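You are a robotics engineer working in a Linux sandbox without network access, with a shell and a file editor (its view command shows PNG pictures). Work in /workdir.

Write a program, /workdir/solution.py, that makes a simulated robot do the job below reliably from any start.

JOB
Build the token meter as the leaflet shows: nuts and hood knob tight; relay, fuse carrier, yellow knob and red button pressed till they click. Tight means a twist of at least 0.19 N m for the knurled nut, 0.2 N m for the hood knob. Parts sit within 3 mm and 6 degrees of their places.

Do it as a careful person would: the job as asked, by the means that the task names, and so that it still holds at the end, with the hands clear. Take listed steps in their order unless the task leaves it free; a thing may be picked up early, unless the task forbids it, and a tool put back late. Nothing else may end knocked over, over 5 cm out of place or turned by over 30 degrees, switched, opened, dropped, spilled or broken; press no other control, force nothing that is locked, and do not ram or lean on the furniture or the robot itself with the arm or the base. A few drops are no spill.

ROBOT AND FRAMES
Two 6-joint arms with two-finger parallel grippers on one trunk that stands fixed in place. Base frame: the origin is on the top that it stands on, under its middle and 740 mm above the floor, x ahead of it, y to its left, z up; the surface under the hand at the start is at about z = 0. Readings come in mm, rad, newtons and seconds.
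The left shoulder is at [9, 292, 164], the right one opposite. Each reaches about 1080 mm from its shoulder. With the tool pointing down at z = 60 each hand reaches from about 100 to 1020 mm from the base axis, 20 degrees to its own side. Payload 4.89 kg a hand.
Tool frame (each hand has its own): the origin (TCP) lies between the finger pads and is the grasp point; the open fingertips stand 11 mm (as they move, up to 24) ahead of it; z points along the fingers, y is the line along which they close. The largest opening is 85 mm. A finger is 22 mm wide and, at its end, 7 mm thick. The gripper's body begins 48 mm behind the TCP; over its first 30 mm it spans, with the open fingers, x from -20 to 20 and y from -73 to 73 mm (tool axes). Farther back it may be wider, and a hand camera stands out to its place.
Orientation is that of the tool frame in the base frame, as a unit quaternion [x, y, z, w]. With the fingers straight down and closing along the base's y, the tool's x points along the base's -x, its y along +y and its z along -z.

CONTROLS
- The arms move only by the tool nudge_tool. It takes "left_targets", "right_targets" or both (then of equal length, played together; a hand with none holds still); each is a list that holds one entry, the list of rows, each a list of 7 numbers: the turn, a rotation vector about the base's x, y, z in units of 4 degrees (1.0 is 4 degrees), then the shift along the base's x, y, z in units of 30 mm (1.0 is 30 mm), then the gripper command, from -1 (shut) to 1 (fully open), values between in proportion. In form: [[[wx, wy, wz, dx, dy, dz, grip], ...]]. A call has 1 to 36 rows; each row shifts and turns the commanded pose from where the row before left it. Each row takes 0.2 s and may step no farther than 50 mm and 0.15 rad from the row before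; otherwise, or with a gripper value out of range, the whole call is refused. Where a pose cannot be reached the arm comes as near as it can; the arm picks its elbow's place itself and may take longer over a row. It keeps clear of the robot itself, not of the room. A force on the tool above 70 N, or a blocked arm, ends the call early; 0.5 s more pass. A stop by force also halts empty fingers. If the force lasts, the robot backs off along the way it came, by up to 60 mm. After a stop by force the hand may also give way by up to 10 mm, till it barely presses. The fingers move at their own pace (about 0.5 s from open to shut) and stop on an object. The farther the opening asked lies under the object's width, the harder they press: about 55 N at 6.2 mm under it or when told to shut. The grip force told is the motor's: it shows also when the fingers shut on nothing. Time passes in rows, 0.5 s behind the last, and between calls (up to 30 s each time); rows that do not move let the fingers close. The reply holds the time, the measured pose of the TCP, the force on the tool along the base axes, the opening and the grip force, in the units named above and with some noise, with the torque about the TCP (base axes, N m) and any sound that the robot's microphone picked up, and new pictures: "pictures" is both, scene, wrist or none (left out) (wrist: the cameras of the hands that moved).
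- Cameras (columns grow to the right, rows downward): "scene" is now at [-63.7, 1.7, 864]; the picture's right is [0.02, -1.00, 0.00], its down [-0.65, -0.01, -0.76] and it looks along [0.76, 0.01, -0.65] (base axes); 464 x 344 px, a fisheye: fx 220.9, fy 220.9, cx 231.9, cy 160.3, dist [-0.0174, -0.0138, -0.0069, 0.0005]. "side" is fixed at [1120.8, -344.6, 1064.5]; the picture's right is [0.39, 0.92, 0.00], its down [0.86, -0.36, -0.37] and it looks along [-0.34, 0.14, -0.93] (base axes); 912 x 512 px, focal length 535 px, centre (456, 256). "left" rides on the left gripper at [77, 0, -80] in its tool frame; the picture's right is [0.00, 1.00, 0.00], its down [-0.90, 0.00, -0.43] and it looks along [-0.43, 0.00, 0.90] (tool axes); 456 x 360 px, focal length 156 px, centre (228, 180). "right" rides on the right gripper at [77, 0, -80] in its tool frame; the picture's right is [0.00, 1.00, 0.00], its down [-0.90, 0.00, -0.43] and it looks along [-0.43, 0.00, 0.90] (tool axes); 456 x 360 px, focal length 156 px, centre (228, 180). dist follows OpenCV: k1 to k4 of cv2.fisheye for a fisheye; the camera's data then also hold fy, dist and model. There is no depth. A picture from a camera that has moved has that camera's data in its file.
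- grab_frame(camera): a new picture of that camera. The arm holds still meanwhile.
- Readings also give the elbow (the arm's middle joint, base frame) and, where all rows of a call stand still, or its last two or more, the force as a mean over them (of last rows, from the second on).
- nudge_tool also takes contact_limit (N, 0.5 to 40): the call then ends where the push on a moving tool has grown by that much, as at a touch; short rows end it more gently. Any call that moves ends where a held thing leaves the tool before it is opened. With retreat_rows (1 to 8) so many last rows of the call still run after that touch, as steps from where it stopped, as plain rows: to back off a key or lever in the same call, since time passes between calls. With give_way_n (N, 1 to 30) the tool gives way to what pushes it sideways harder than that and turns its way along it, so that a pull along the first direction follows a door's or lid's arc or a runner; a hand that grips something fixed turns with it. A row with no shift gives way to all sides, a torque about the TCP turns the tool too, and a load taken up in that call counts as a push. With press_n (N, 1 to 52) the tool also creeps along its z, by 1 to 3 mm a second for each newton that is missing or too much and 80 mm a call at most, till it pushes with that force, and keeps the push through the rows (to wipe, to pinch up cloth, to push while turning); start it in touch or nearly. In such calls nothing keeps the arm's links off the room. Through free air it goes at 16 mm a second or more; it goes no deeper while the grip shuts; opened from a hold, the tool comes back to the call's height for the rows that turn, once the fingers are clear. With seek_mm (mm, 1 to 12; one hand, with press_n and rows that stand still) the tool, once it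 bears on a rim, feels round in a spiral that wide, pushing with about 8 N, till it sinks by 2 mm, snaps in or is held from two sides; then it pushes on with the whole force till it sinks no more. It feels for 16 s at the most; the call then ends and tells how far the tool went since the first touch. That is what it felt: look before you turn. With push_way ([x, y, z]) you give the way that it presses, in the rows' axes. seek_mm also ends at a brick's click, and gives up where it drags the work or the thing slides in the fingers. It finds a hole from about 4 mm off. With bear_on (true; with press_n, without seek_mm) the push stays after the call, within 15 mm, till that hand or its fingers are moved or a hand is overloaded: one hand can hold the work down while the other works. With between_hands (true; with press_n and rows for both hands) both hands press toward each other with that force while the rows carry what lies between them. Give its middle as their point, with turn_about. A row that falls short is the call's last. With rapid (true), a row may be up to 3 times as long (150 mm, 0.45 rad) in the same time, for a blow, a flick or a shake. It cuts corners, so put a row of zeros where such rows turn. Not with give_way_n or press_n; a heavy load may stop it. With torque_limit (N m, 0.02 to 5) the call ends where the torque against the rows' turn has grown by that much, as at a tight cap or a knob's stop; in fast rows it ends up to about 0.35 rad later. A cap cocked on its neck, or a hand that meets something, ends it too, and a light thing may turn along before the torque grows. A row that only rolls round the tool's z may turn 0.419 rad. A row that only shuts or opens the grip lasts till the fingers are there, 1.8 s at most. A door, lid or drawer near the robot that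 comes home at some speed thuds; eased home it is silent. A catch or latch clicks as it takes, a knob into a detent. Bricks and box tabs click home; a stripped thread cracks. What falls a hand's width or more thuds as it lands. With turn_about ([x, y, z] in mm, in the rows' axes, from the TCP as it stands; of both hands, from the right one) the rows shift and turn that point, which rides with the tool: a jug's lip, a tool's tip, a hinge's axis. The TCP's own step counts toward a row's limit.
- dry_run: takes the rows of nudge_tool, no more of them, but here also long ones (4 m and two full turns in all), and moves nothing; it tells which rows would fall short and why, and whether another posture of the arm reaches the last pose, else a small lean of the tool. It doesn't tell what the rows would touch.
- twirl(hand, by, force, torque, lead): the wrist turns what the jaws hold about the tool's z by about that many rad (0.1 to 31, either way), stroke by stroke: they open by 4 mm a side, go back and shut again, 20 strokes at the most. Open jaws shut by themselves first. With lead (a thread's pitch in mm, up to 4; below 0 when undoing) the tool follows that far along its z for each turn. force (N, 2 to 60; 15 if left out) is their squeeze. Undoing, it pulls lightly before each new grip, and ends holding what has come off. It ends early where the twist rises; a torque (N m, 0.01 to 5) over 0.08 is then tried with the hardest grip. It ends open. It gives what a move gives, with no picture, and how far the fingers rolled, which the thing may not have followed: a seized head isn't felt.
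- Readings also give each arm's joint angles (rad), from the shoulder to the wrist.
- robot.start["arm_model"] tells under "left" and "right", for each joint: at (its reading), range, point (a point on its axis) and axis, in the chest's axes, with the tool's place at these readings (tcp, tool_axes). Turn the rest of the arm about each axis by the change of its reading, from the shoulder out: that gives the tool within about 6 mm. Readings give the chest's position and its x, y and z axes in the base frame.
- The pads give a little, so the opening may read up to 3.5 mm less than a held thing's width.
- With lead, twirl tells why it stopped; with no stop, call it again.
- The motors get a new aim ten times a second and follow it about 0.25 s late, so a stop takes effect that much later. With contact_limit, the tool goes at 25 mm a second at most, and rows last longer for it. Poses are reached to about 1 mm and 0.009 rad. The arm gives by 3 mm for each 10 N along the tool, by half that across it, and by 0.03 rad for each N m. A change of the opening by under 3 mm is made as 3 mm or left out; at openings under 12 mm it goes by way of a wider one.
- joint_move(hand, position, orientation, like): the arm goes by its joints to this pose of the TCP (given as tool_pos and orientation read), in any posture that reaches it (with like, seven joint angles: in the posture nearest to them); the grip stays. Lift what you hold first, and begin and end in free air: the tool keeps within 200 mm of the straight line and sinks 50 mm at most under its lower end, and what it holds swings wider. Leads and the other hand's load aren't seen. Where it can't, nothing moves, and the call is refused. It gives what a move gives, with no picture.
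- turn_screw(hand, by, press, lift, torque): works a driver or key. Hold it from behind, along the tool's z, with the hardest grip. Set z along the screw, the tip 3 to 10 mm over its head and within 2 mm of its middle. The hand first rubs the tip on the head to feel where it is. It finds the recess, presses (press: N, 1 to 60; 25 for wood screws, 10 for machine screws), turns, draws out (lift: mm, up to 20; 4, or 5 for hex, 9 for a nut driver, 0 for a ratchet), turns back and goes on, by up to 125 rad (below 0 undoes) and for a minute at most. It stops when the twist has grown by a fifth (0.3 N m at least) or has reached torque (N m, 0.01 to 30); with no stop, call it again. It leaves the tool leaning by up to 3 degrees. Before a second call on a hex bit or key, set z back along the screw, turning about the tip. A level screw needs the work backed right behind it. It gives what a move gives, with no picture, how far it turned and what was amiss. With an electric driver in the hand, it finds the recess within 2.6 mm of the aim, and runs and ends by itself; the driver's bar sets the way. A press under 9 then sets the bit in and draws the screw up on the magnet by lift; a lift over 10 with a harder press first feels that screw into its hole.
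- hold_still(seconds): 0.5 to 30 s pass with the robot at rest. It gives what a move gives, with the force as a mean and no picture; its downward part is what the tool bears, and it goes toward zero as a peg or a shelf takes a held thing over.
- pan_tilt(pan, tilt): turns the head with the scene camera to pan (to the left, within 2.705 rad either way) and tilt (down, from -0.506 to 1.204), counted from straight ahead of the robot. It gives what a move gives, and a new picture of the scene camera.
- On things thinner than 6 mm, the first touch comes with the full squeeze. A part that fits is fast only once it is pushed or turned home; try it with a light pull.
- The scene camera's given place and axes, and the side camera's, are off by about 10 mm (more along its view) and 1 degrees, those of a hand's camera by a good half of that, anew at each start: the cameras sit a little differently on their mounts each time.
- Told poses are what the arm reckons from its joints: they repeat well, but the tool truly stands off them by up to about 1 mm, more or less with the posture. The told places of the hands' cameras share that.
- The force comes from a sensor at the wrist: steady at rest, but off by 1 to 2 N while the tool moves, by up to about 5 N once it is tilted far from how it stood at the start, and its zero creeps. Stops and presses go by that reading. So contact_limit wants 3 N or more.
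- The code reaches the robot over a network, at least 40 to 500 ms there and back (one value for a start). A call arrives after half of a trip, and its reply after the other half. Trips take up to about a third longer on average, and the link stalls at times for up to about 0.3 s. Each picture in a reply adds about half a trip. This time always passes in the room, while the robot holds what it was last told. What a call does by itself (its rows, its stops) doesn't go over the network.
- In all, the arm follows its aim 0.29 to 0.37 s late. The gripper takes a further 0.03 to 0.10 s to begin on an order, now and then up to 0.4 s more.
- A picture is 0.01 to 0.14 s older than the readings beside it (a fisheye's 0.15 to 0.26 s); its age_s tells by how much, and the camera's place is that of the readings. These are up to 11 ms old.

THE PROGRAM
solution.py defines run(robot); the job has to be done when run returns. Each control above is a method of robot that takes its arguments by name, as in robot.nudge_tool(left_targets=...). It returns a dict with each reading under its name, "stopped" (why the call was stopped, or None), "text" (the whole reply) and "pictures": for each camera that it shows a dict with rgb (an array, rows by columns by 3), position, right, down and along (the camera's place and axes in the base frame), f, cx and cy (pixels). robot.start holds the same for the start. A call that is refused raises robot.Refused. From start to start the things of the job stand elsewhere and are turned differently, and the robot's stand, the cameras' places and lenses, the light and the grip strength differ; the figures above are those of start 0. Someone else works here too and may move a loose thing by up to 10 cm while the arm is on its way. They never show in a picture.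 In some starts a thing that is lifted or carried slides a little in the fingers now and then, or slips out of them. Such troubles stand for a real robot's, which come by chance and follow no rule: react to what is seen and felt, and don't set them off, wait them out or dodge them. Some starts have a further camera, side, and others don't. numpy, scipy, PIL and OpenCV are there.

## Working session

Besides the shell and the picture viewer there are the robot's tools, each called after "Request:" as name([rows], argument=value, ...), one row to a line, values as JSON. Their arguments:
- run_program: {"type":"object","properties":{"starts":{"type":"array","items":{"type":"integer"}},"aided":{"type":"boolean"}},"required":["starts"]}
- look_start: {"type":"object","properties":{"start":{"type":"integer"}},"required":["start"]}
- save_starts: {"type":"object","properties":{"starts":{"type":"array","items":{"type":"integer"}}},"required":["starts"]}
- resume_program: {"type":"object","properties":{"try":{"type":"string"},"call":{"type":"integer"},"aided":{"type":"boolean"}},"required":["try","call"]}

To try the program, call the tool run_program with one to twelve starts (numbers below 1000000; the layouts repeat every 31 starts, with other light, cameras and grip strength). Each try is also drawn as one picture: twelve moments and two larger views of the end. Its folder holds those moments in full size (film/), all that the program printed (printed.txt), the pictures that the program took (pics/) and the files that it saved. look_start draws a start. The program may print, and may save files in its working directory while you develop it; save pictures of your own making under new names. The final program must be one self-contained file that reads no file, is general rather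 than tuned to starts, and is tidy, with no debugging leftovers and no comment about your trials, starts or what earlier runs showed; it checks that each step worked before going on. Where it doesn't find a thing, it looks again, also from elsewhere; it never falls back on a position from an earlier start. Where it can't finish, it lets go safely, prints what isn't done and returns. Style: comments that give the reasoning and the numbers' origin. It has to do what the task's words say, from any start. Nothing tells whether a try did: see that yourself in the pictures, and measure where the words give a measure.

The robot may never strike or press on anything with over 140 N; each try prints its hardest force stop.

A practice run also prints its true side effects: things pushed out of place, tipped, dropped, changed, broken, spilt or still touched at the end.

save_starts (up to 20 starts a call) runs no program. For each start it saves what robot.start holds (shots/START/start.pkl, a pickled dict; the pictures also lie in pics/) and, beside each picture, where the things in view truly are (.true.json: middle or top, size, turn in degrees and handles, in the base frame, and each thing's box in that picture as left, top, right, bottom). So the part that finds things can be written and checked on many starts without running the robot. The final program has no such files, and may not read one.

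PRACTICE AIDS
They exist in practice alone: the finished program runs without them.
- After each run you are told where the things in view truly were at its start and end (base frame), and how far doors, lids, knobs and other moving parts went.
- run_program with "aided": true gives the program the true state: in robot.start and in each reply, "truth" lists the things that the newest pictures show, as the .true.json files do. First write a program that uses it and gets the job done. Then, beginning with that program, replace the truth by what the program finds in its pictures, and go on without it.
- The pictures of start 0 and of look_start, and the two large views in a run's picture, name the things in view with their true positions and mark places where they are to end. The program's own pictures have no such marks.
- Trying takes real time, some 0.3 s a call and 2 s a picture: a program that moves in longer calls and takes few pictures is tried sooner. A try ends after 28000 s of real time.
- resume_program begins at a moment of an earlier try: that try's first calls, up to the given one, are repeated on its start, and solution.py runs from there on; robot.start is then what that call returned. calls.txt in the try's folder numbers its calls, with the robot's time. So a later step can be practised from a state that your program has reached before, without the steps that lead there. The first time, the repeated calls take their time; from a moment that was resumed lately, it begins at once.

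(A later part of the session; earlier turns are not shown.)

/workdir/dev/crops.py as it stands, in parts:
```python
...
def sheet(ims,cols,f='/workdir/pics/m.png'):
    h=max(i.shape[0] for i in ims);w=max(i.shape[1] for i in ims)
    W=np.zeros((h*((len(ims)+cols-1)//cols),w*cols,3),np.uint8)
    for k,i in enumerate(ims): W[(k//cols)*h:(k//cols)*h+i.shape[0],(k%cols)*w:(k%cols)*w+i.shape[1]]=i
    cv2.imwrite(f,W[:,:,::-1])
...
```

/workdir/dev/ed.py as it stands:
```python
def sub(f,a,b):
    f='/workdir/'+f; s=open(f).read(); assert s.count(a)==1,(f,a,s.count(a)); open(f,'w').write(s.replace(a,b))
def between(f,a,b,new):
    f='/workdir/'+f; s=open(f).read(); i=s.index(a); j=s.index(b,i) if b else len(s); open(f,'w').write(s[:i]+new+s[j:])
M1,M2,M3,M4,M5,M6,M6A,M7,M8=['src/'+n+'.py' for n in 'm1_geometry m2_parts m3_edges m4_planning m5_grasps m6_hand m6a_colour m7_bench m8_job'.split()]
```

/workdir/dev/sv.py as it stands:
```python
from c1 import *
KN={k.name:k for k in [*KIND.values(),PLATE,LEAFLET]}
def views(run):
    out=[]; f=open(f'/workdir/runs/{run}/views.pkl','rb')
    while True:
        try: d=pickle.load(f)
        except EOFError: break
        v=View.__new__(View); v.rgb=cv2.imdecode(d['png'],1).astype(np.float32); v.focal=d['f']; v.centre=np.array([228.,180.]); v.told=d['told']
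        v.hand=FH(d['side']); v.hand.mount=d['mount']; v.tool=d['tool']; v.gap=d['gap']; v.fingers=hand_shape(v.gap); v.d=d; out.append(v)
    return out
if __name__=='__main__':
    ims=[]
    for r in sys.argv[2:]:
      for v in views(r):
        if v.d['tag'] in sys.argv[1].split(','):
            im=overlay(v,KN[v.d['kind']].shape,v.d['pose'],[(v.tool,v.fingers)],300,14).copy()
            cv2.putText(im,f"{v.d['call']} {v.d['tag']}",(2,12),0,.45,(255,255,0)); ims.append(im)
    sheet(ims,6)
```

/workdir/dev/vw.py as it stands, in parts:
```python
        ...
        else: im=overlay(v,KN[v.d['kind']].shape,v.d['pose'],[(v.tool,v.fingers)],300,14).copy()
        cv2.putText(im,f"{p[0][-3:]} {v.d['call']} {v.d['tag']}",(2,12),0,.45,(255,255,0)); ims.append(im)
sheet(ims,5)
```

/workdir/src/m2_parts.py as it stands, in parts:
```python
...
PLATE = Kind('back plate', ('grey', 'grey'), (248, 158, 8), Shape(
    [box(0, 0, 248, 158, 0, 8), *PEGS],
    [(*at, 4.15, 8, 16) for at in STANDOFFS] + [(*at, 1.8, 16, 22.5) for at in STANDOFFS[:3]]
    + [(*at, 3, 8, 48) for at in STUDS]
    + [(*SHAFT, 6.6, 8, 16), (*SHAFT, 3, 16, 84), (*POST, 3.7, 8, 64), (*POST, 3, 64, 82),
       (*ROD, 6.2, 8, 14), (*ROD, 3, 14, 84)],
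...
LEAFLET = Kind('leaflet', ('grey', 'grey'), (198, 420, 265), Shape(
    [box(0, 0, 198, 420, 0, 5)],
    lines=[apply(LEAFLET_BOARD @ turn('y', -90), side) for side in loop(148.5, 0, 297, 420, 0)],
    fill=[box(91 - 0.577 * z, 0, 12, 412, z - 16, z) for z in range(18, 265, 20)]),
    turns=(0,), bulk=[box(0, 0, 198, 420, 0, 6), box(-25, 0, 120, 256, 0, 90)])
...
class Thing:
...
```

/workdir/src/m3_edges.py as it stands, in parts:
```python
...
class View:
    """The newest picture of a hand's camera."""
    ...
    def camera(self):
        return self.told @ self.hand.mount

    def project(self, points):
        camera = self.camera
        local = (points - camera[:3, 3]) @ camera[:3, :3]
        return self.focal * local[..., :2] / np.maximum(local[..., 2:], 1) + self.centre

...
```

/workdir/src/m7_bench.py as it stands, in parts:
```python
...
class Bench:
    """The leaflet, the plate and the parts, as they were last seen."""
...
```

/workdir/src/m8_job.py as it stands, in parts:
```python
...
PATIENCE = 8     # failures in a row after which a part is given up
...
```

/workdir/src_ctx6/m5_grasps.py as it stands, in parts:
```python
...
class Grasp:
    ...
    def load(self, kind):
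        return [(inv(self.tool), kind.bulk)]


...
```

```bash
cd /workdir
for s in 110 111 112 113 114 115; do echo == $s; grep -E 'DROPPED|identify|TROUBLE|GAVE' runs/021_start$s/log.txt | sed -E 's/np.float64\(([^)]*)\)/\1/g; s/ +/ /g' | cut -c1-130 | head -70; done | head -230
```

```text
== 110
[110] DROPPED 28 44 [ 862.46 -358.25 56.23 69.42 69.13 -69.62]
[110] TROUBLE dropped on purpose
[124] identify fuse carrier 2.07 [ 865.72 -377.59 -0.22 -0. -0. -69.73] [-1. 0. 0.]
[178] TROUBLE the fuse carrier does not click
[192] identify fuse carrier 2.02 [ 781.96 -314.75 0.12 0. 0. 61.35] [ 0. 0. -1.]
[203] TROUBLE the part slipped out of the right hand
[217] identify fuse carrier 2.13 [ 813.89 -307.66 0.14 0. -0. 31.9 ] [1. 0. 0.]
[269] TROUBLE the fuse carrier does not click
[283] identify fuse carrier 1.96 [ 818.43 -316.11 0.3 -0.17 -0.08 -119.32] [ 0. 0. -1.]
[320] TROUBLE the part slipped out of the right hand
[334] identify fuse carrier 2.07 [ 789.82 -314.13 -0.06 0. -0. -119.58] [0. 0. 1.]
[379] identify token track 2.42 [ 639.37 -101.94 -0.07 0. -0. 89.96] [0. 0. 1.]
[391] DROPPED 6 10 [745.33 -98.69 61.24 0.13 0.13 89.84]
[391] TROUBLE dropped on purpose
[405] identify token track 1.48 [ 722.09 -92.15 7.72 -0.38 -0.02 -160.07] [ 0. -1. 0.]
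[412] TROUBLE the fingers met something over the token track
[426] identify token track 1.57 [ 722.45 -91.96 8.02 0.42 0.29 -160.13] [ 0. -1. 0.]
[435] TROUBLE the fingers met something over the token track
[449] identify token track 1.46 [ 722.36 -92.05 7.89 -0.11 -0.15 -159.7 ] [ 0. -1. 0.]
[457] TROUBLE the fingers met something over the token track
[458] GAVE UP the token track could not be fitted
== 111
[47] DROPPED 22 29 [ 816.95 -271.13 49.96 -0.19 0. -101.93]
[47] TROUBLE dropped on purpose
[61] identify transformer 0.07 [767.67 -35.91 57.03 2.04 3.68 -89.01] [-1. 0. 0.]
[66] identify transformer 1.41 [ 779.74 -290.29 6.92 37.33 -11.73 140.93] [0. 1. 0.]
[88] identify transformer 1.64 [ 669.52 -314.96 -0.23 -0. -0. 89.94] [0. 1. 0.]
[111] TROUBLE the part slipped out of the right hand
[125] identify transformer 1.26 [ 703.89 -368.99 -0.63 -0.68 -5.34 159.29] [ 0. 0. -1.]
[242] DROPPED 31 36 [ 824.06 -194.27 68.24 -0.36 0. -89.54]
[242] TROUBLE dropped on purpose
[257] identify relay 0.62 [935.43 -25.14 0.17 0. -0. 18.14] [-1. 0. 0.]
[263] identify relay 0.45 [936.3 -44.38 8.37 11.76 -14.64 -81.81] [0. 0. 1.]
[269] identify relay 0.38 [ 985.15 -29.59 6.33 -31.9 17.15 -158.03] [ 0. -1. 0.]
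[283] identify relay 0.49 [935.69 -25.92 0. 0. -0. 17.16] [-1. 0. 0.]
[289] identify relay 0.32 [1000.97 -23.43 -0.04 -0. -0. 109.74] [0. 0. 1.]
[295] identify relay 0.49 [937.25 -36.4 0.01 0. 0. 105.67] [-1. 0. 0.]
[309] identify relay 0.68 [935.75 -25.96 -0.01 0. -0. 16.87] [-1. 0. 0.]
[315] identify relay 0.32 [1001.68 -17.58 0.01 -0. 0. 47.39] [0. 1. 0.]
[321] identify relay 0.46 [1005.21 -16.26 5.91 -26.26 -40.42 99.28] [ 0. -1. 0.]
[321] TROUBLE the relay was not found
[336] identify relay 0.42 [939.78 -32.88 -0. 0. 0. 76.44] [-1. 0. 0.]
[342] identify relay 0.53 [929.6 -39.39 11.72 -2.02 -17.2 104.22] [ 0. -1. 0.]
[348] identify relay 0.41 [ 980.36 -40.62 9.85 -45.61 15.06 -110.06] [0. 1. 0.]
[362] identify relay 0.69 [934.25 -28.06 0.1 0. -0. 107.23] [-1. 0. 0.]
[368] identify relay 0.39 [924.35 -6.54 32.83 -26.8 7.7 105.18] [0. 0. 1.]
[374] identify relay 0.38 [992.14 -2.03 6.88 53.33 -15.56 163.76] [-1. 0. 0.]
[388] identify relay 0.75 [935.86 -26.07 0.07 0. -0. 17.11] [-1. 0. 0.]
[394] identify relay 0.41 [1004.35 -19.98 0.04 0. 0. 35.83] [0. 1. 0.]
[400] identify relay 0.45 [992.85 -34.88 0.03 -0. 0. -92.54] [0. 0. 1.]
[400] TROUBLE the relay was not found
[415] identify relay 0.66 [935.46 -25.27 0.13 0. 0. 17.16] [-1. 0. 0.]
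[421] identify relay 0.65 [933.23 -37.65 3.55 -4.71 -16.52 107.82] [0. 1. 0.]
[428] identify relay 0.37 [973.58 -40.28 5.93 45.23 19.56 127.54] [0. 0. 1.]
[442] identify relay 0.65 [935.69 -25.65 0.05 0. -0. 16.95] [-1. 0. 0.]
[448] identify relay 0.39 [1003.53 -17.86 0.04 0. 0. 43.36] [0. 1. 0.]
[454] identify relay 0.41 [1005.04 -16.95 6.41 -26.75 -39.05 100.95] [0. 1. 0.]
[468] identify relay 0.59 [935.59 -25.43 0.06 0. 0. 17.24] [-1. 0. 0.]
[474] identify relay 0.08 [ 866.95 -169.4 84.69 -6.09 -3.95 74.31] [0. 0. 1.]
[479] identify relay 0.38 [1006.41 -15.21 0.04 -0. 0. 98.82] [-1. 0. 0.]
[479] TROUBLE the relay was not found
[479] GAVE UP the relay could not be fitted
[488] TROUBLE the fingers closed to 12.0 mm on the fuse carrier
[503] identify fuse carrier 2.09 [602.09 -18.78 0.03 -0. -0. -10.24] [1. 0. 0.]
[530] DROPPED 38 38 [ 829.07 -157.54 54.45 0.09 0.27 -89.66]
[530] TROUBLE dropped on purpose
[545] identify fuse carrier 1.73 [ 761.77 -156.59 7.82 1.21 -0.99 0.61] [ 0. -1. 0.]
[567] identify fuse carrier 2.02 [ 669.74 -101.49 0.04 -0. 0. -90.39] [0. 1. 0.]
[605] TROUBLE the fuse carrier does not click
[620] identify fuse carrier 1.77 [ 672.7 -165.23 0.14 0. 0. 179.96] [ 0. 0. -1.]
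[678] TROUBLE the right hand has no free way to [ 892. -158. 99.]
[692] DROPPED 1 25 [ 745.5 -423.1 92.84 -0.23 -0.23 1.15]
[692] TROUBLE dropped on purpose
[707] identify token track 2.22 [ 755.89 -426.03 0.05 -0. 0. -15.03] [0. 0. 1.]
[733] identify magnet 0.01 [ 747.17 -381.08 66.61 -11.86 28.08 44.75] [0. 0. 1.]
[738] identify magnet 0.01 [ 751.27 -399.03 77.06 25.99 35.09 -69.76] [0. 0. 1.]
[744] identify magnet 0.05 [721.85 84.22 82.01 17.83 17.78 -88.89] [0. 0. 1.]
[757] identify magnet 0.2 [ 773.44 261.56 82.08 22.35 16.19 -106.4 ] [0. 0. 1.]
[763] identify magnet 1.92 [ 906.6 -459.97 -0.29 0. -0. -166.52] [0. 0. 1.]
[774] DROPPED 53 54 [737.92 -85.62 32.2 0.25 0.51 90.16]
[774] TROUBLE dropped on purpose
[790] identify magnet 0.25 [677.99 150.45 82.03 -28.9 5.67 155.4 ] [0. 0. 1.]
[795] identify magnet 0.26 [682.35 150.38 83.17 -10.13 14.3 70.09] [0. 0. 1.]
[801] identify magnet 0.39 [ 651.34 -230.92 -5.68 -14.03 -0.49 -175.46] [-1. 0. 0.]
[814] identify magnet 0.2 [ 662.72 -185.09 85.98 -29.52 19.67 109.65] [0. 0. 1.]
[820] identify magnet 0.42 [ 791.11 261.7 8.56 -33.76 -8.64 -147.97] [-1. 0. 0.]
[825] identify magnet 0.38 [ 779. 287.27 11.06 -35.46 -9.12 -147.49] [-1. 0. 0.]
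[838] identify magnet 0.27 [ 758.66 294.77 39.37 -19.37 -4.92 -150.43] [-1. 0. 0.]
[844] identify magnet 0.13 [ 638.26 -116.16 95.11 -26.15 -17.63 -109.67] [-1. 0. 0.]
[850] identify magnet 0.44 [ 805.97 235.17 13.46 -28.75 -7.22 -149.43] [-1. 0. 0.]
[850] TROUBLE the magnet was not found
[866] identify magnet 0.12 [ 707.34 -321.21 81.46 10.39 5.45 -124.27] [0. 0. 1.]
== 112
[110] DROPPED 26 36 [ 818.31 -310.85 109.84 0.09 0.09 -100.78]
[110] TROUBLE dropped on purpose
[124] identify relay 1.87 [ 830.26 -190.85 10.32 -0.54 -7.83 -25.31] [-1. 0. 0.]
[145] identify relay 1.53 [ 909.83 -407.82 -0.4 -0. -0. -119.62] [1. 0. 0.]
[160] TROUBLE the relay is not where it was seen
[174] identify relay 1.64 [ 927.84 -403.54 -0.42 -0. 0. 125.63] [0. 0. 1.]
[270] TROUBLE the fuse carrier does not click
[284] identify fuse carrier 1.76 [ 827.89 -256.82 6.71 1.19 0.03 -90.63] [ 0. 0. -1.]
[304] identify fuse carrier 1.79 [ 908.56 -398.44 -0.08 0. 0. -118.64] [ 0. 0. -1.]
[389] DROPPED 22 27 [ 735.05 -184.03 71.42 0.13 -0.25 90.32]
[389] TROUBLE dropped on purpose
[403] identify magnet 0.17 [ 643.66 -441.61 65.27 21.94 21.28 -89.82] [0. 0. 1.]
[408] identify magnet 0.15 [ 650.28 -400.26 106.28 14.96 -41. 38.17] [-1. 0. 0.]
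[413] identify magnet 0.05 [661.38 62.12 78.05 11.01 23.8 -48.81] [0. 0. 1.]
[425] identify magnet 0.4 [ 731.86 251.08 -0. 0. 0. -105.21] [-1. 0. 0.]
[430] identify magnet 0.38 [ 705.88 258.84 0. -0. -0. -116.73] [-1. 0. 0.]
[435] identify magnet 0.42 [661.39 264.44 -0.02 0. -0. 162.27] [-1. 0. 0.]
[449] identify magnet 0.11 [ 613.91 -129.55 75.09 -29.03 32.2 80.42] [0. 0. 1.]
[454] identify magnet 0.35 [748.74 -62.6 76.28 -46.02 7.15 156.27] [0. 0. 1.]
[459] identify magnet 0.09 [ 688.76 -55.26 71.17 35.95 3.78 -164.35] [0. 0. 1.]
[459] TROUBLE the magnet was not found
[472] identify magnet 0.19 [ 646.4 -448.55 76.59 -14.62 22.4 65.12] [0. 0. 1.]
[477] identify magnet 0.07 [ 663.35 -392.72 103.67 -44.15 -18.92 -127.55] [-1. 0. 0.]
[483] identify magnet 0.13 [667.59 63.99 74.29 2.48 -0.31 165.49] [-1. 0. 0.]
[496] identify magnet 0.5 [ 729.81 247.41 5.49 -29.62 -22.66 -102.01] [-1. 0. 0.]
[501] identify magnet 0.32 [780.56 232.05 51.12 24.28 -29.1 77.02] [-1. 0. 0.]
[506] identify magnet 0.29 [749.04 237.38 43.75 1.69 -2.26 73.34] [-1. 0. 0.]
[519] identify magnet 0.43 [725.43 253.74 -0. -0. -0. -99.57] [-1. 0. 0.]
[524] identify magnet 0.44 [ 732.39 250.02 -0.01 0. 0. -112.7 ] [-1. 0. 0.]
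[529] identify magnet 0.5 [666.51 263.22 -0. -0. 0. 168.1 ] [-1. 0. 0.]
[529] TROUBLE the magnet was not found
[544] identify magnet 0.19 [ 643.87 -446.99 75.77 -16.95 23.18 70.95] [0. 0. 1.]
[549] identify magnet 0.08 [ 650.68 -415.39 101.94 27.34 -29.59 82.29] [-1. 0. 0.]
[555] identify magnet 0.16 [652.79 69.13 72.96 1.97 -0.24 165.84] [-1. 0. 0.]
[569] identify magnet 0.33 [737.6 -56.93 83.14 -35.07 3.63 164.72] [0. 0. 1.]
[574] identify magnet 0.15 [ 612.95 -430.98 84.38 -2.6 -0.32 -165.89] [-1. 0. 0.]
[579] identify magnet 0.12 [ 610.42 -133.34 70.7 -9.03 6.83 105.45] [0. 0. 1.]
[591] identify magnet 0.46 [ 710.81 254.12 18.63 -17.91 -13.78 -103.68] [-1. 0. 0.]
[596] identify magnet 0.31 [ 790.67 224.43 54.04 9.85 7.06 -108.46] [0. 0. 1.]
[601] identify magnet 0.31 [754.72 237.46 40.44 4.83 -6.3 74.75] [-1. 0. 0.]
[601] TROUBLE the magnet was not found
[602] GAVE UP the magnet could not be fitted
[649] DROPPED 24 38 [ 790.68 -223.76 110.84 0.47 0.12 37.92]
[649] TROUBLE dropped on purpose
[663] identify track cover 1.89 [ 814.8 -227.27 20.85 -15.21 3.39 -151.79] [0. 0. 1.]
[683] identify track cover 1.73 [ 909.7 -279.91 -0.25 -0. -0. 89.24] [0. 0. 1.]
[840] TROUBLE the track cover does not go into its seat
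[854] identify track cover 1.85 [ 909.24 -278.72 -0.94 -0.98 -0.6 89.61] [0. 0. 1.]
[1031] TROUBLE the track cover does not go into its seat
[1045] identify track cover 1.76 [ 907.82 -275.8 -1.11 0.9 -0.58 -90.5 ] [0. 0. 1.]
[1224] TROUBLE the track cover does not go into its seat
[1238] identify track cover 1.76 [ 901.48 -276.55 -1.11 0.81 -1.23 -90.29] [0. 0. 1.]
[1414] TROUBLE the track cover does not go into its seat
[1415] GAVE UP the track cover could not be fitted
== 113
[28] TROUBLE the part slipped out of the right hand
[42] identify transformer 1.84 [ 815.38 -450.63 -0.03 -0. -0. 174.26] [0. 0. 1.]
[68] DROPPED 12 21 [ 847.54 -254.31 50.85 -0.09 0.09 -67.16]
[68] TROUBLE dropped on purpose
[79] identify transformer 1.72 [ 951.95 -201.05 -1.37 0.1 1.71 135.5 ] [-1. 0. 0.]
[286] TROUBLE the fuse carrier does not click
[300] identify fuse carrier 1.81 [ 827.08 -158.64 7.36 -0.27 -1.1 88.81] [ 0. 0. -1.]
[323] identify fuse carrier 2.15 [ 913.96 -225.78 0.09 0. -0. -89.8 ] [ 0. 0. -1.]
[385] DROPPED 16 21 [747.97 -94.69 111.36 -0.13 -0.13 90. ]
[385] TROUBLE dropped on purpose
[398] identify token track 1.48 [ 776.35 -111.14 7.53 0.03 -0.01 100.62] [0. 0. 1.]
[419] identify token track 2.43 [673.41 21.62 -0.2 0. -0. 60.22] [0. 0. 1.]
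[448] TROUBLE the fingers closed to 1.7 mm on the magnet
[465] identify magnet 2.0 [1007.92 -4.54 0. -0. -0. -134.97] [0. 0. 1.]
[509] DROPPED 20 20 [ 910.92 -185.62 22.38 -0.17 -0.06 30.38]
[509] TROUBLE dropped on purpose
[523] identify gauge rail 2.27 [ 910.94 -187.93 -0.25 0.81 -1.73 -140.24] [0. 0. 1.]
[532] TROUBLE the part slipped out of the right hand
[546] identify gauge rail 2.22 [ 915.45 -179.45 -0.18 0. -0. -163.64] [0. 0. 1.]
[715] TROUBLE the part slipped out of the right hand
[726] identify knurled nut 1.68 [ 962.98 -187.46 2.96 -13.2 39.86 35.02] [0. 0. 1.]
[748] identify knurled nut 1.89 [ 903.11 -102.19 0.02 -0. -0. -88.2 ] [-1. 0. 0.]
[864] TROUBLE the part slipped out of the right hand
[878] identify cash cup 1.74 [ 913.79 -252.99 -0.26 0. 0. 90.82] [0. 0. 1.]
[889] DROPPED 16 16 [822.7 -87.65 28.87 -0.13 0.13 90.65]
[889] TROUBLE dropped on purpose
[903] identify cash cup 1.64 [823.47 -89. 6.47 -0.68 3.09 -89.59] [0. 0. 1.]
[925] identify cash cup 1.75 [ 906.41 -188.6 -0.28 0. -0. -89.95] [0. 0. 1.]
[1013] TROUBLE the part slipped out of the left hand
[1021] identify hood 2.12 [667.4 232.77 -0.6 -0. -0. -81.02] [0. 0. 1.]
[1058] DROPPED 4 15 [767.89 -30.22 110.06 -0. -0.49 67.57]
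[1058] TROUBLE dropped on purpose
[1071] identify hood knob 1.55 [756.2 21.28 -0.1 -0. 0. 165.68] [0. 0. 1.]
== 114
[29] TROUBLE the part slipped out of the right hand
[43] identify transformer 1.92 [ 911.38 -386.21 -0.12 0. 0. 86.92] [0. 0. 1.]
[52] TROUBLE the part slipped out of the right hand
[66] identify transformer 1.96 [ 910.51 -384.54 -0.06 0. 0. 82.29] [0. 0. 1.]
[208] TROUBLE the relay does not click
[222] identify relay 1.87 [ 913.56 -410.61 0.45 0. 0. 179.97] [ 0. 0. -1.]
[264] TROUBLE the relay has slid in the fingers
[278] identify relay 1.52 [ 760.06 -435.71 0.04 0. -0. -121.14] [0. 0. 1.]
[341] DROPPED 12 17 [ 825.42 -258.87 69.37 -0.18 -0.18 -90.57]
[341] TROUBLE dropped on purpose
[355] identify fuse carrier 1.94 [ 884.4 -221. -0.14 -0.41 -0.33 116.28] [ 0. -1. 0.]
[382] TROUBLE the part slipped out of the right hand
[394] identify fuse carrier 2.21 [ 972.32 -383.91 0.13 -0. -0. -133.88] [-1. 0. 0.]
[415] TROUBLE the part slipped out of the right hand
[427] identify fuse carrier 2.15 [ 961.95 -400.48 0.11 -0. 0. -153.81] [-1. 0. 0.]
[465] TROUBLE the fuse carrier does not click
[479] identify fuse carrier 2.26 [ 877.75 -430.47 0.12 0. 0. 178.22] [ 0. 0. -1.]
[505] TROUBLE the part slipped out of the right hand
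[519] identify fuse carrier 1.95 [ 603.93 -337.58 0.04 0. -0. 7.67] [ 0. -1. 0.]
[579] TROUBLE the fuse carrier does not click
[593] identify fuse carrier 2.01 [ 827.79 -257.18 8.29 -0.5 -0.13 -89.8 ] [ 0. 0. -1.]
[613] identify fuse carrier 1.95 [ 908.95 -400.1 0.52 0. 0. 61.37] [ 0. 0. -1.]
[683] TROUBLE the token track has slid in the fingers
[697] identify token track 2.42 [ 799.4 -496.99 0.03 -0. -0. -153.8 ] [0. 0. 1.]
[707] TROUBLE the part slipped out of the right hand
[720] identify token track 2.44 [ 803.32 -496.81 -0.01 -0. -0. -132.14] [0. 0. 1.]
[747] DROPPED 11 15 [ 788.17 -430.63 36.47 0.12 -0.04 -0.11]
[747] TROUBLE dropped on purpose
[761] identify magnet 2.21 [ 743.07 -433.84 -0.38 0. -0. 161.81] [0. 0. 1.]
[793] DROPPED 11 14 [ 754.62 -202.12 40.57 0.13 0.13 89.68]
[793] TROUBLE dropped on purpose
[807] identify gauge rail 2.03 [ 748.28 -200.45 20.43 0.37 -1.25 169.42] [0. 1. 0.]
[813] TROUBLE the fingers met something over the gauge rail
[827] identify gauge rail 2.01 [ 748.82 -200.91 19.74 -6.01 0.25 169.84] [0. 1. 0.]
[834] TROUBLE the fingers met something over the gauge rail
[848] identify gauge rail 2.11 [ 748.07 -200.6 20. 0.12 -0.49 169.55] [0. 1. 0.]
[855] TROUBLE the fingers met something over the gauge rail
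[856] GAVE UP the gauge rail could not be fitted
[884] DROPPED 10 22 [ 741.42 -146.65 78.7 -0. 0.12 50.82]
[884] TROUBLE dropped on purpose
[913] identify track cover 0.47 [694.91 363.36 0.02 0. -0. 104.02] [ 0. 0. -1.]
[918] identify track cover 0.15 [732.78 267.82 -0.01 -0. -0. 63.88] [0. 1. 0.]
[923] identify track cover 0.27 [690.52 294.06 44.71 41.41 4.87 -30.61] [-1. 0. 0.]
[923] TROUBLE the track cover was not found
[947] TROUBLE the track cover was not found
[968] identify track cover 0.72 [711.94 363.85 0.02 -0. -0. 95.34] [ 0. 0. -1.]
[973] identify track cover 0.27 [ 728.23 282.44 -0.03 -0. -0. -116.34] [0. 1. 0.]
```

```bash
cd /workdir; for s in 110 111 112 113 114 115; do ls -l --time-style=full-iso runs/021_start$s/log.txt runs/021_start$s/film.png | awk '{print $6,$7,$9}' | cut -c1-19,30-; done; ls runs/021_start111 ; ls runs/021_start111/pics | wc -l; ls runs/021_start111/pics | head -5; du -sh runs; df -h . | tail -1; grep -E 'DROPPED|identify|TROUBLE|GAVE' runs/021_start115/log.txt | sed -E 's/np.float64\(([^)]*)\)/\1/g; s/ +/ /g' | cut -c1-130 | grep -v 'identify hood knob 0'
```

```text
1970-01-01 00:00:00 runs/021_start110/film.png
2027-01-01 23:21:37 runs/021_start110/log.txt
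1970-01-01 00:00:00 runs/021_start111/film.png
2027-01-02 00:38:07 runs/021_start111/log.txt
1970-01-01 00:00:00 runs/021_start112/film.png
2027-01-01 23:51:27 runs/021_start112/log.txt
1970-01-01 00:00:00 runs/021_start113/film.png
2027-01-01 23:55:04 runs/021_start113/log.txt
1970-01-01 00:00:00 runs/021_start114/film.png
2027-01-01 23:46:47 runs/021_start114/log.txt
1970-01-01 00:00:00 runs/021_start115/film.png
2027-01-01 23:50:37 runs/021_start115/log.txt
calls.txt
film
film.png
log.txt
pics
printed.txt
solution.py
state.pkl
text.txt
views.pkl
1742
000_left.json
000_left.png
000_right.json
000_right.png
000_scene.json
3.6G	runs
/dev/vda        252G  5.2G   77G   7% /
[58] DROPPED 6 34 [ 707.92 -507.1 52.13 -0.25 0.08 -45.95]
[58] TROUBLE dropped on purpose
[72] identify timer board 1.7 [ 704.45 -532.53 -0.22 -0. -0. -56.93] [0. 0. 1.]
[129] DROPPED 6 33 [ 826.61 -311. 79.77 -0.16 0.16 30.15]
[129] TROUBLE dropped on purpose
[142] identify relay 1.79 [ 825.76 -315.61 0.04 0. 0. -150.22] [0. 0. 1.]
[180] DROPPED 33 40 [ 753.04 -309.29 50.77 2.22 3.98 115.84]
[180] TROUBLE dropped on purpose
[194] identify fuse carrier 2.02 [ 651.57 -346.77 0.21 0. -0. 36.5 ] [ 0. -1. 0.]
[249] TROUBLE the fuse carrier does not click
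[263] identify fuse carrier 2.21 [ 664.6 -183.71 0.25 0. -0. 179.46] [ 0. 0. -1.]
[403] DROPPED 15 21 [ 743.25 -100.65 78.7 -0. 0.51 90.16]
[403] TROUBLE dropped on purpose
[417] identify gauge rail 1.92 [ 747.79 -180.12 20.13 -39.08 26.19 105.62] [0. 0. 1.]
[440] identify gauge rail 2.26 [ 666.46 -132.26 0.09 0. 0. -119.28] [0. 0. 1.]
[515] DROPPED 12 13 [ 752.49 -133.31 59.15 0.25 -0.51 90.32]
[515] TROUBLE dropped on purpose
[529] identify knurled nut 1.76 [ 731.23 -117.37 37.12 -0.52 1.37 75.87] [ 0. 0. -1.]
[549] identify knurled nut 1.92 [ 640.36 -188.37 0.65 -0. -0. 169.96] [ 0. 0. -1.]
[683] DROPPED 2 11 [752.81 -5.25 55.27 -0.24 0. 70.21]
[683] TROUBLE dropped on purpose
[697] identify knurled nut 1.95 [787.23 3.79 1.33 -1.65 1.11 85.54] [ 0. 0. -1.]
[822] DROPPED 10 19 [ 844.27 -127.38 78.86 -0.25 0.12 79.77]
[822] TROUBLE dropped on purpose
[836] identify cash cup 1.76 [ 897.23 -159.13 -0.46 1.66 -0.93 -10.17] [0. 1. 0.]
[987] DROPPED 9 13 [ 785.28 -178.06 111.63 -0.38 0.13 89.84]
[987] TROUBLE dropped on purpose
[1040] TROUBLE the hood knob was not found
[1078] TROUBLE the hood knob was not found
[1115] TROUBLE the hood knob was not found
[1115] GAVE UP the hood knob could not be fitted
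[1155] DROPPED 6 10 [ 787.96 -237.74 95.05 0.51 0.25 90. ]
[1155] TROUBLE dropped on purpose
[1167] identify yellow knob 1.92 [ 789.52 -255.34 69.15 0.19 -0.03 45.44] [0. 0. 1.]
[1187] identify yellow knob 2.27 [ 793.56 -340.73 0.3 -0. 0. 150.04] [0. 0. 1.]
```

```bash
cd /workdir/dev; export OMP_NUM_THREADS=1 OPENBLAS_NUM_THREADS=1; python3 - <<'E'
from sv import *
for run,a,b in [('021_start111',774,792),('021_start112',389,404),('021_start115',987,1005),('021_start114',884,905)]:
    print(run,[(v.d['call'],v.d['tag']) for v in views(run) if a<=v.d['call']<=b])
E
grep -n -E "DROPPED|STEP|trace" ../runs/021_start111/log.txt | cut -c1-110 | awk -F'[][]' '$2>1380' | head -30
```

```text
021_start111 [(781, 'plate'), (781, 'plate'), (781, 'plate'), (781, 'plate'), (784, 'around'), (784, 'around'), (784, 'around'), (790, 'inspect'), (790, 'inspect'), (790, 'inspect'), (790, 'inspect')]
021_start112 [(395, 'plate'), (395, 'plate'), (395, 'plate'), (395, 'plate'), (398, 'around'), (398, 'around'), (398, 'around'), (403, 'inspect'), (403, 'inspect'), (403, 'inspect'), (403, 'inspect')]
021_start115 [(991, 'plate'), (991, 'plate'), (991, 'plate'), (991, 'plate'), (994, 'around'), (994, 'around'), (994, 'around'), (1001, 'survey'), (1001, 'survey'), (1001, 'survey'), (1001, 'survey'), (1001, 'survey'), (1001, 'survey'), (1001, 'around'), (1001, 'around'), (1001, 'around'), (1001, 'around'), (1001, 'around'), (1001, 'around')]
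021_start114 [(890, 'plate'), (890, 'plate'), (890, 'plate'), (890, 'plate'), (893, 'around'), (893, 'around'), (893, 'around'), (900, 'survey'), (900, 'survey'), (900, 'survey'), (900, 'survey'), (900, 'survey'), (900, 'survey'), (900, 'around'), (900, 'around'), (900, 'around'), (900, 'around'), (900, 'around'), (900, 'around')]
1957:[1392] trace [748.  52.  22.] 4
1984:[1410] STEP 11 hood
2051:[1456] STEP 12 hood knob
2068:[1468] DROPPED 13 15 [ 784.38 -169.75   94.87    0.25    0.13   90.16]
2084:[1480] trace [ 734.41 -419.76   88.5 ] 4
2091:[1485] trace [ 766.41 -419.76   88.5 ] 4
2098:[1490] trace [ 738.41 -387.76   96.5 ] 4
2114:[1503] trace [ 780.  -152.    80.5] 4
2121:[1508] trace [ 784.  -112.    88.5] 4
2136:[1521] trace [860.  -68.   96.5] 4
2143:[1526] trace [ 776.  -144.    88.5] 4
2150:[1531] trace [ 888.  -160.    16.5] 4
2168:[1543] trace [ 738.41 -419.76   80.5 ] 4
2175:[1548] trace [ 734.41 -387.76   96.5 ] 4
2183:[1554] trace [734.41  64.24  88.5 ] 4
2199:[1568] trace [ 780.  -144.    80.5] 4
2213:[1580] trace [704.  104.   96.5] 4
2221:[1586] trace [ 780.  -152.    80.5] 4
2228:[1591] trace [740.    0.   16.5] 4
2247:[1604] trace [ 738.41 -419.76   88.5 ] 4
2255:[1610] trace [734.41  76.24  88.5 ] 4
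2263:[1616] trace [ 734.41 -387.76   96.5 ] 4
2278:[1629] trace [856.  -68.   96.5] 4
2285:[1634] trace [ 776.  -144.    88.5] 4
2292:[1639] trace [712.    0.   88.5] 4
2307:[1652] trace [ 780.  -144.    80.5] 4
2311:[1652] STEP 13 red button
2347:[1677] STEP 14 yellow knob
2362:[1687] DROPPED 3 26 [ 878.18 -207.37  112.16    0.29   -3.72   -5.98]
2375:[1696] trace [1011.59 -153.39    8.5 ] 2
```

```bash
cd /workdir/dev; export OMP_NUM_THREADS=1 OPENBLAS_NUM_THREADS=1; cat > v2.py <<'E'
# v2.py RUN:call:tag:x,y,z,half ... crops round a point from all views with that tag
from sv import *
ims=[]; cache={}
for a in sys.argv[1:]:
    p=a.split(':'); V=cache.setdefault(p[0],None) or views(p[0]); cache[p[0]]=V
    for v in [v for v in V if v.d['call']==int(p[1]) and v.d['tag']==p[2]][:int(p[4]) if len(p)>4 else 9]:
        x,y,z,r=map(float,p[3].split(',')); P=np.array([x,y,z]); uv=v.project(P); R=r*v.focal/np.linalg.norm(P-v.camera[:3,3]); S=120
        M=np.array([[S/R,0,S-S/R*(uv[0]-.5)],[0,S/R,S-S/R*(uv[1]-.5)]]); im=gam(cv2.warpAffine(v.rgb.astype(np.uint8),M,(2*S,2*S),flags=cv2.INTER_CUBIC),.7).copy()
        cv2.putText(im,f"{p[0][-3:]} {v.d['call']} {v.d['tag']}",(2,12),0,.45,(255,255,0)); ims.append(im)
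sheet(ims,6)
E
python3 v2.py 021_start111:784:around:738,-82,26,60 021_start112:398:around:741,-181,25,60 021_start115:994:around:795,-199,78,80 021_start114:893:around:704,-96,9,100 021_start111:1475:around:775,-149,83,80 021_start111:1474:around:775,-149,83,80
```

```text
bash:  8659 Killed                     python3 v2.py 021_start111:784:around:738,-82,26,60 021_start112:398:around:741,-181,25,60 021_start115:994:around:795,-199,78,80 021_start114:893:around:704,-96,9,100 021_start111:1475:around:775,-149,83,80 021_start111:1474:around:775,-149,83,80
```

View /workdir/pics/m.png

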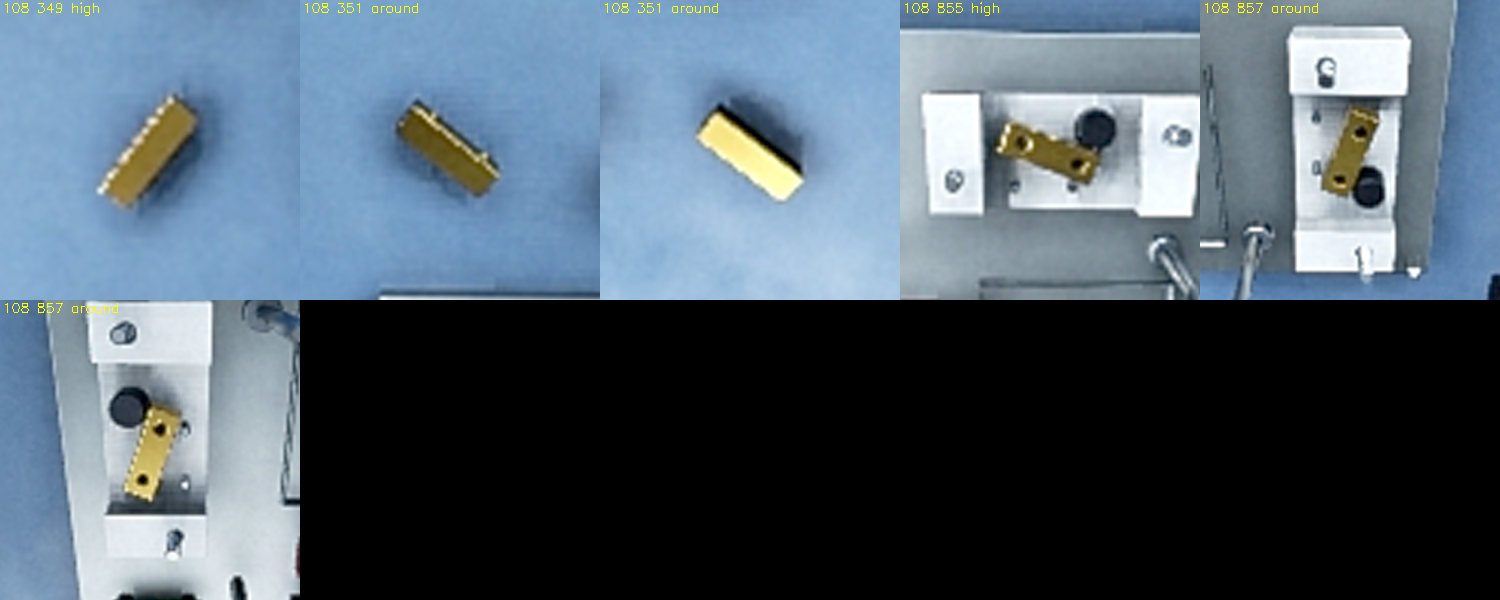

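```bash
cd /workdir/dev; export OMP_NUM_THREADS=1 OPENBLAS_NUM_THREADS=1; free -m | head -2; python3 - <<'E'
from ed import *
sub('dev/sv.py',"v=View.__new__(View); v.rgb=cv2.imdecode(d['png'],1).astype(np.float32);","v=Lazy.__new__(Lazy);")
sub('dev/sv.py',"def views(run):","""class Lazy(View):
    @functools.cached_property
    def rgb(self): return cv2.imdecode(self.d['png'],1).astype(np.float32)
    def forget(self):
        for k in ('rgb','colours','sharpness'): self.__dict__.pop(k,None)
def views(run):""")
E
python3 v2.py 021_start111:784:around:738,-82,26,60 021_start112:398:around:741,-181,25,60 021_start115:994:around:795,-199,78,80 021_start114:893:around:704,-96,9,100 021_start111:1475:around:775,-149,83,80 021_start111:1474:around:775,-149,83,80
```

```text
               total        used        free      shared  buff/cache   available
Mem:            3984         279        3801          13          55        3705
```

View /workdir/pics/m.png

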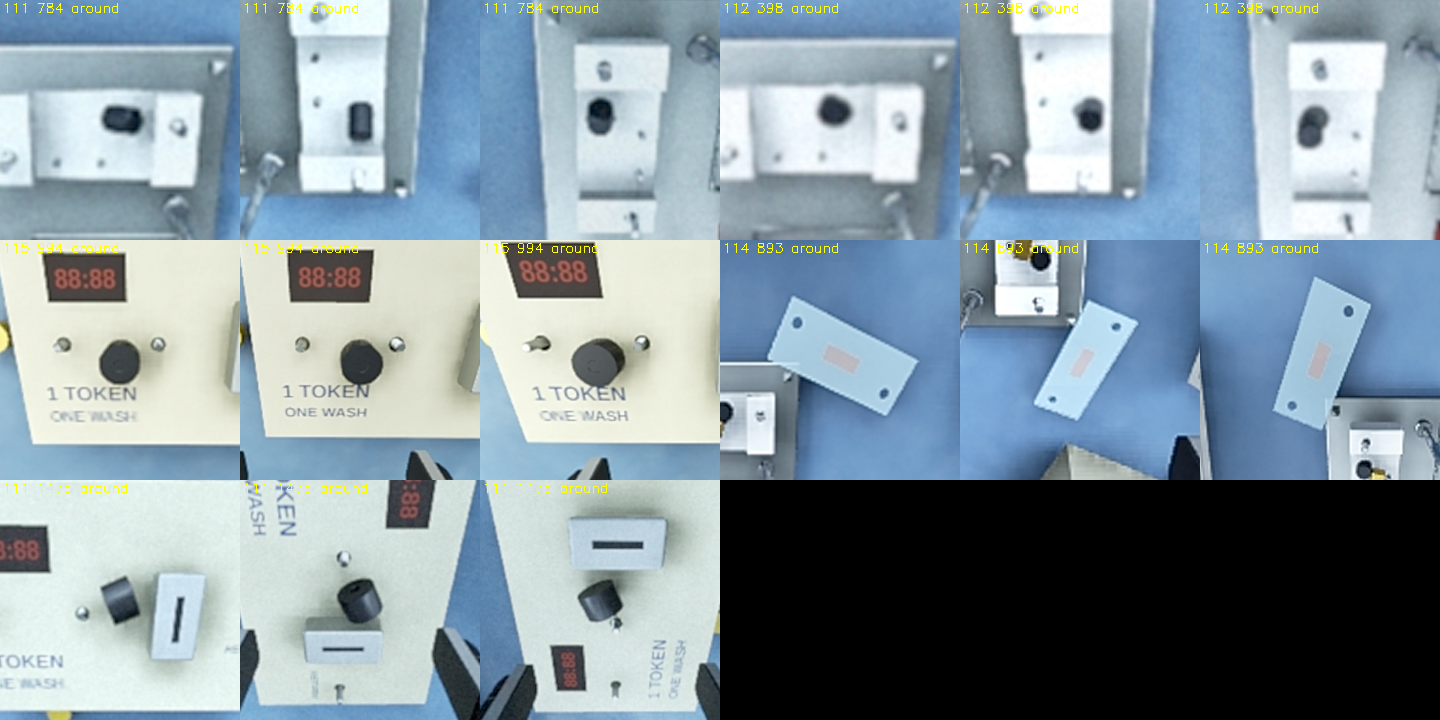

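```bash
cd /workdir/dev; export OMP_NUM_THREADS=1 OPENBLAS_NUM_THREADS=1; cat > cases.py <<'E'
from sv import *
def all_states(run):
    f=open(f'/workdir/runs/{run}/state.pkl','rb'); S=[]
    while True:
        try: S.append(pickle.load(f))
        except EOFError: return S
def bench_of(st):
    b=Bench(); b.things=[Thing(KN[n],T,fi,u) for n,T,fi,u in st['things']]; b.plate=next(t for t in b.things if t.kind is PLATE); b.leaflet=Thing(LEAFLET,st['leaflet']); return b
E
python3 - <<'E'
from cases import *
S=all_states('021_start110')
for s in S:
    if s['what']=='hunt' and s['calls']>380: print(s['calls'],s['point'],[t for t in s['truth'] if 'track' in t['name']][:1]); 
E
grep -n -B1 -A14 '^\[405\] identify' ../runs/021_start110/log.txt | cut -c1-200 | sed -E 's/np.float64\(([^)]*)\)/\1/g; s/ +/ /g'; grep -A12 '^\[807\] identify' ../runs/021_start114/log.txt | cut -c1-200| sed -E 's/ +/ /g'; python3 v2.py 021_start110:405:inspect:722,-91,29,70 021_start114:807:inspect:749,-201,26,45; 
```

```text
405 [715.36 -64.69  34.  ] [{'name': 'token track', 'centre': [723.0, -92.0, 29.0], 'size': [100.0, 42.0, 24.0], 'yaw': 110.0, 'tilt': 90, 'foot_top_z': [8.0, 50.0]}]
426 [ 736.07 -118.21   10.  ] [{'name': 'token track', 'centre': [723.0, -92.0, 29.0], 'size': [100.0, 42.0, 24.0], 'yaw': 110.0, 'tilt': 90, 'foot_top_z': [8.0, 50.0]}]
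449 [716.36 -65.95  34.  ] [{'name': 'token track', 'centre': [723.0, -92.0, 29.0], 'size': [100.0, 42.0, 24.0], 'yaw': 110.0, 'tilt': 90, 'foot_top_z': [8.0, 50.0]}]
570-[405] trace [715.36 -64.69 34. ] 4
571:[405] identify token track 1.48 [ 722.09 -92.15 7.72 -0.38 -0.02 -160.07] [ 0. -1. 0.]
572-[405] plan token track right 45 12.0 False 10 [733.47 -88.04 28.67 -58.48 -83.47 83.83] [ 628. -100. 50. 127.28 0. 127.28]
573-[406] nudge r 8 {'pictures': 'wrist'} t 1487.7 [725.7, -93.2, 138.0] F [1.8, 0.2, 0.1] gap 85.1 0.0 
574-[406] close [-0.06 -0.04 0.16 -0.1 -0.06 0.13] 0.76
575-[407] nudge r 2 t 1489.6 [725.5, -93.4, 137.7] F [1.7, -0.1, -0.2] gap 22.1 0.1 
576-[408] nudge r 4 {'pictures': 'wrist'} t 1491.1 [722.0, -83.5, 96.4] F [1.7, -0.3, 0.0] gap 22.1 0.1 
577-[408] above [ 0.02 -0.14 -0.02 -0.25 0.08 -0.04] 0.8
578-[409] nudge r 1 t 1492.3 [722.0, -83.6, 96.4] F [1.7, -0.1, -0.2] gap 22.1 0.0 
579-[410] nudge r 1 t 1493.2 [722.7, -80.2, 96.6] F [1.6, -0.1, 0.0] gap 22.1 0.0 
580-[411] nudge r 1 t 1494.2 [723.8, -79.1, 96.5] F [1.8, -0.3, 0.2] gap 22.1 0.1 
581-[412] nudge r 20 {'contact_limit': 5} t 1498.5 [724.1, -79.3, 66.4] F [1.8, -0.5, 1.1] gap 22.1 0.0 the force on the tool changed by as much as was asked 
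582-[412] TROUBLE the fingers met something over the token track
583-[413] nudge r 10 {'contact_limit': 15} t 1501.2 [723.7, -79.4, 116.5] F [2.0, -0.3, -0.4] gap 22.1 0.1 
584-[414] nudge r 20 {'pictures': 'wrist'} t 1506.0 [827.2, -154.9, 179.4] F [0.2, 0.4, -0.2] gap 85.1 0.0 
585-[415] nudge r 17 {'pictures': 'wrist'} t 1510.2 [782.7, -142.6, 120.0] F [0.7, -0.2, 0.4] gap 85.1 0.2 
[807] identify gauge rail 2.03 [ 748.28 -200.45 20.43 0.37 -1.25 169.42] [0. 1. 0.]
[807] plan gauge rail right 1 11.0 False 10 [ 753.7 -201.55 26.4 64.39 -76.41 -77.76] [ 640. -304.5 6. 90. -0. -0. ]
[808] nudge r 7 {'pictures': 'wrist'} t 3112.9 [745.0, -230.5, 96.1] F [1.5, -0.9, -0.2] gap 85.1 0.0 
[808] close [-0.02 0.06 -0.1 0.7 0.02 0.04] 0.82
[809] nudge r 2 t 3115.0 [745.0, -230.5, 96.0] F [1.4, -1.0, -0.1] gap 21.6 0.1 
[810] nudge r 3 {'pictures': 'wrist'} t 3116.6 [747.7, -210.3, 85.5] F [1.2, -1.0, -0.2] gap 21.6 0.1 
[810] above [-0.01 -0.05 0.08 -0.05 0.38 0.24] 0.84
[811] nudge r 1 t 3118.1 [747.7, -210.6, 85.6] F [1.1, -0.9, -0.1] gap 21.6 0.0 
[812] nudge r 1 t 3119.3 [746.9, -207.9, 87.1] F [1.5, -1.3, -0.2] gap 21.6 0.1 
[813] nudge r 21 {'contact_limit': 5} t 3124.4 [747.6, -208.0, 52.1] F [1.0, -0.6, 1.5] gap 21.6 0.0 the force on the tool changed by as much as was asked 
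[813] TROUBLE the fingers met something over the gauge rail
[814] nudge r 10 {'contact_limit': 15} t 3127.4 [747.1, -208.0, 102.1] F [1.3, -0.7, -0.3] gap 21.6 0.0 
[815] nudge r 23 {'pictures': 'wrist'} t 3133.0 [831.7, -252.0, 180.3] F [1.1, -0.6, -0.1] gap 84.9 0.1 
```

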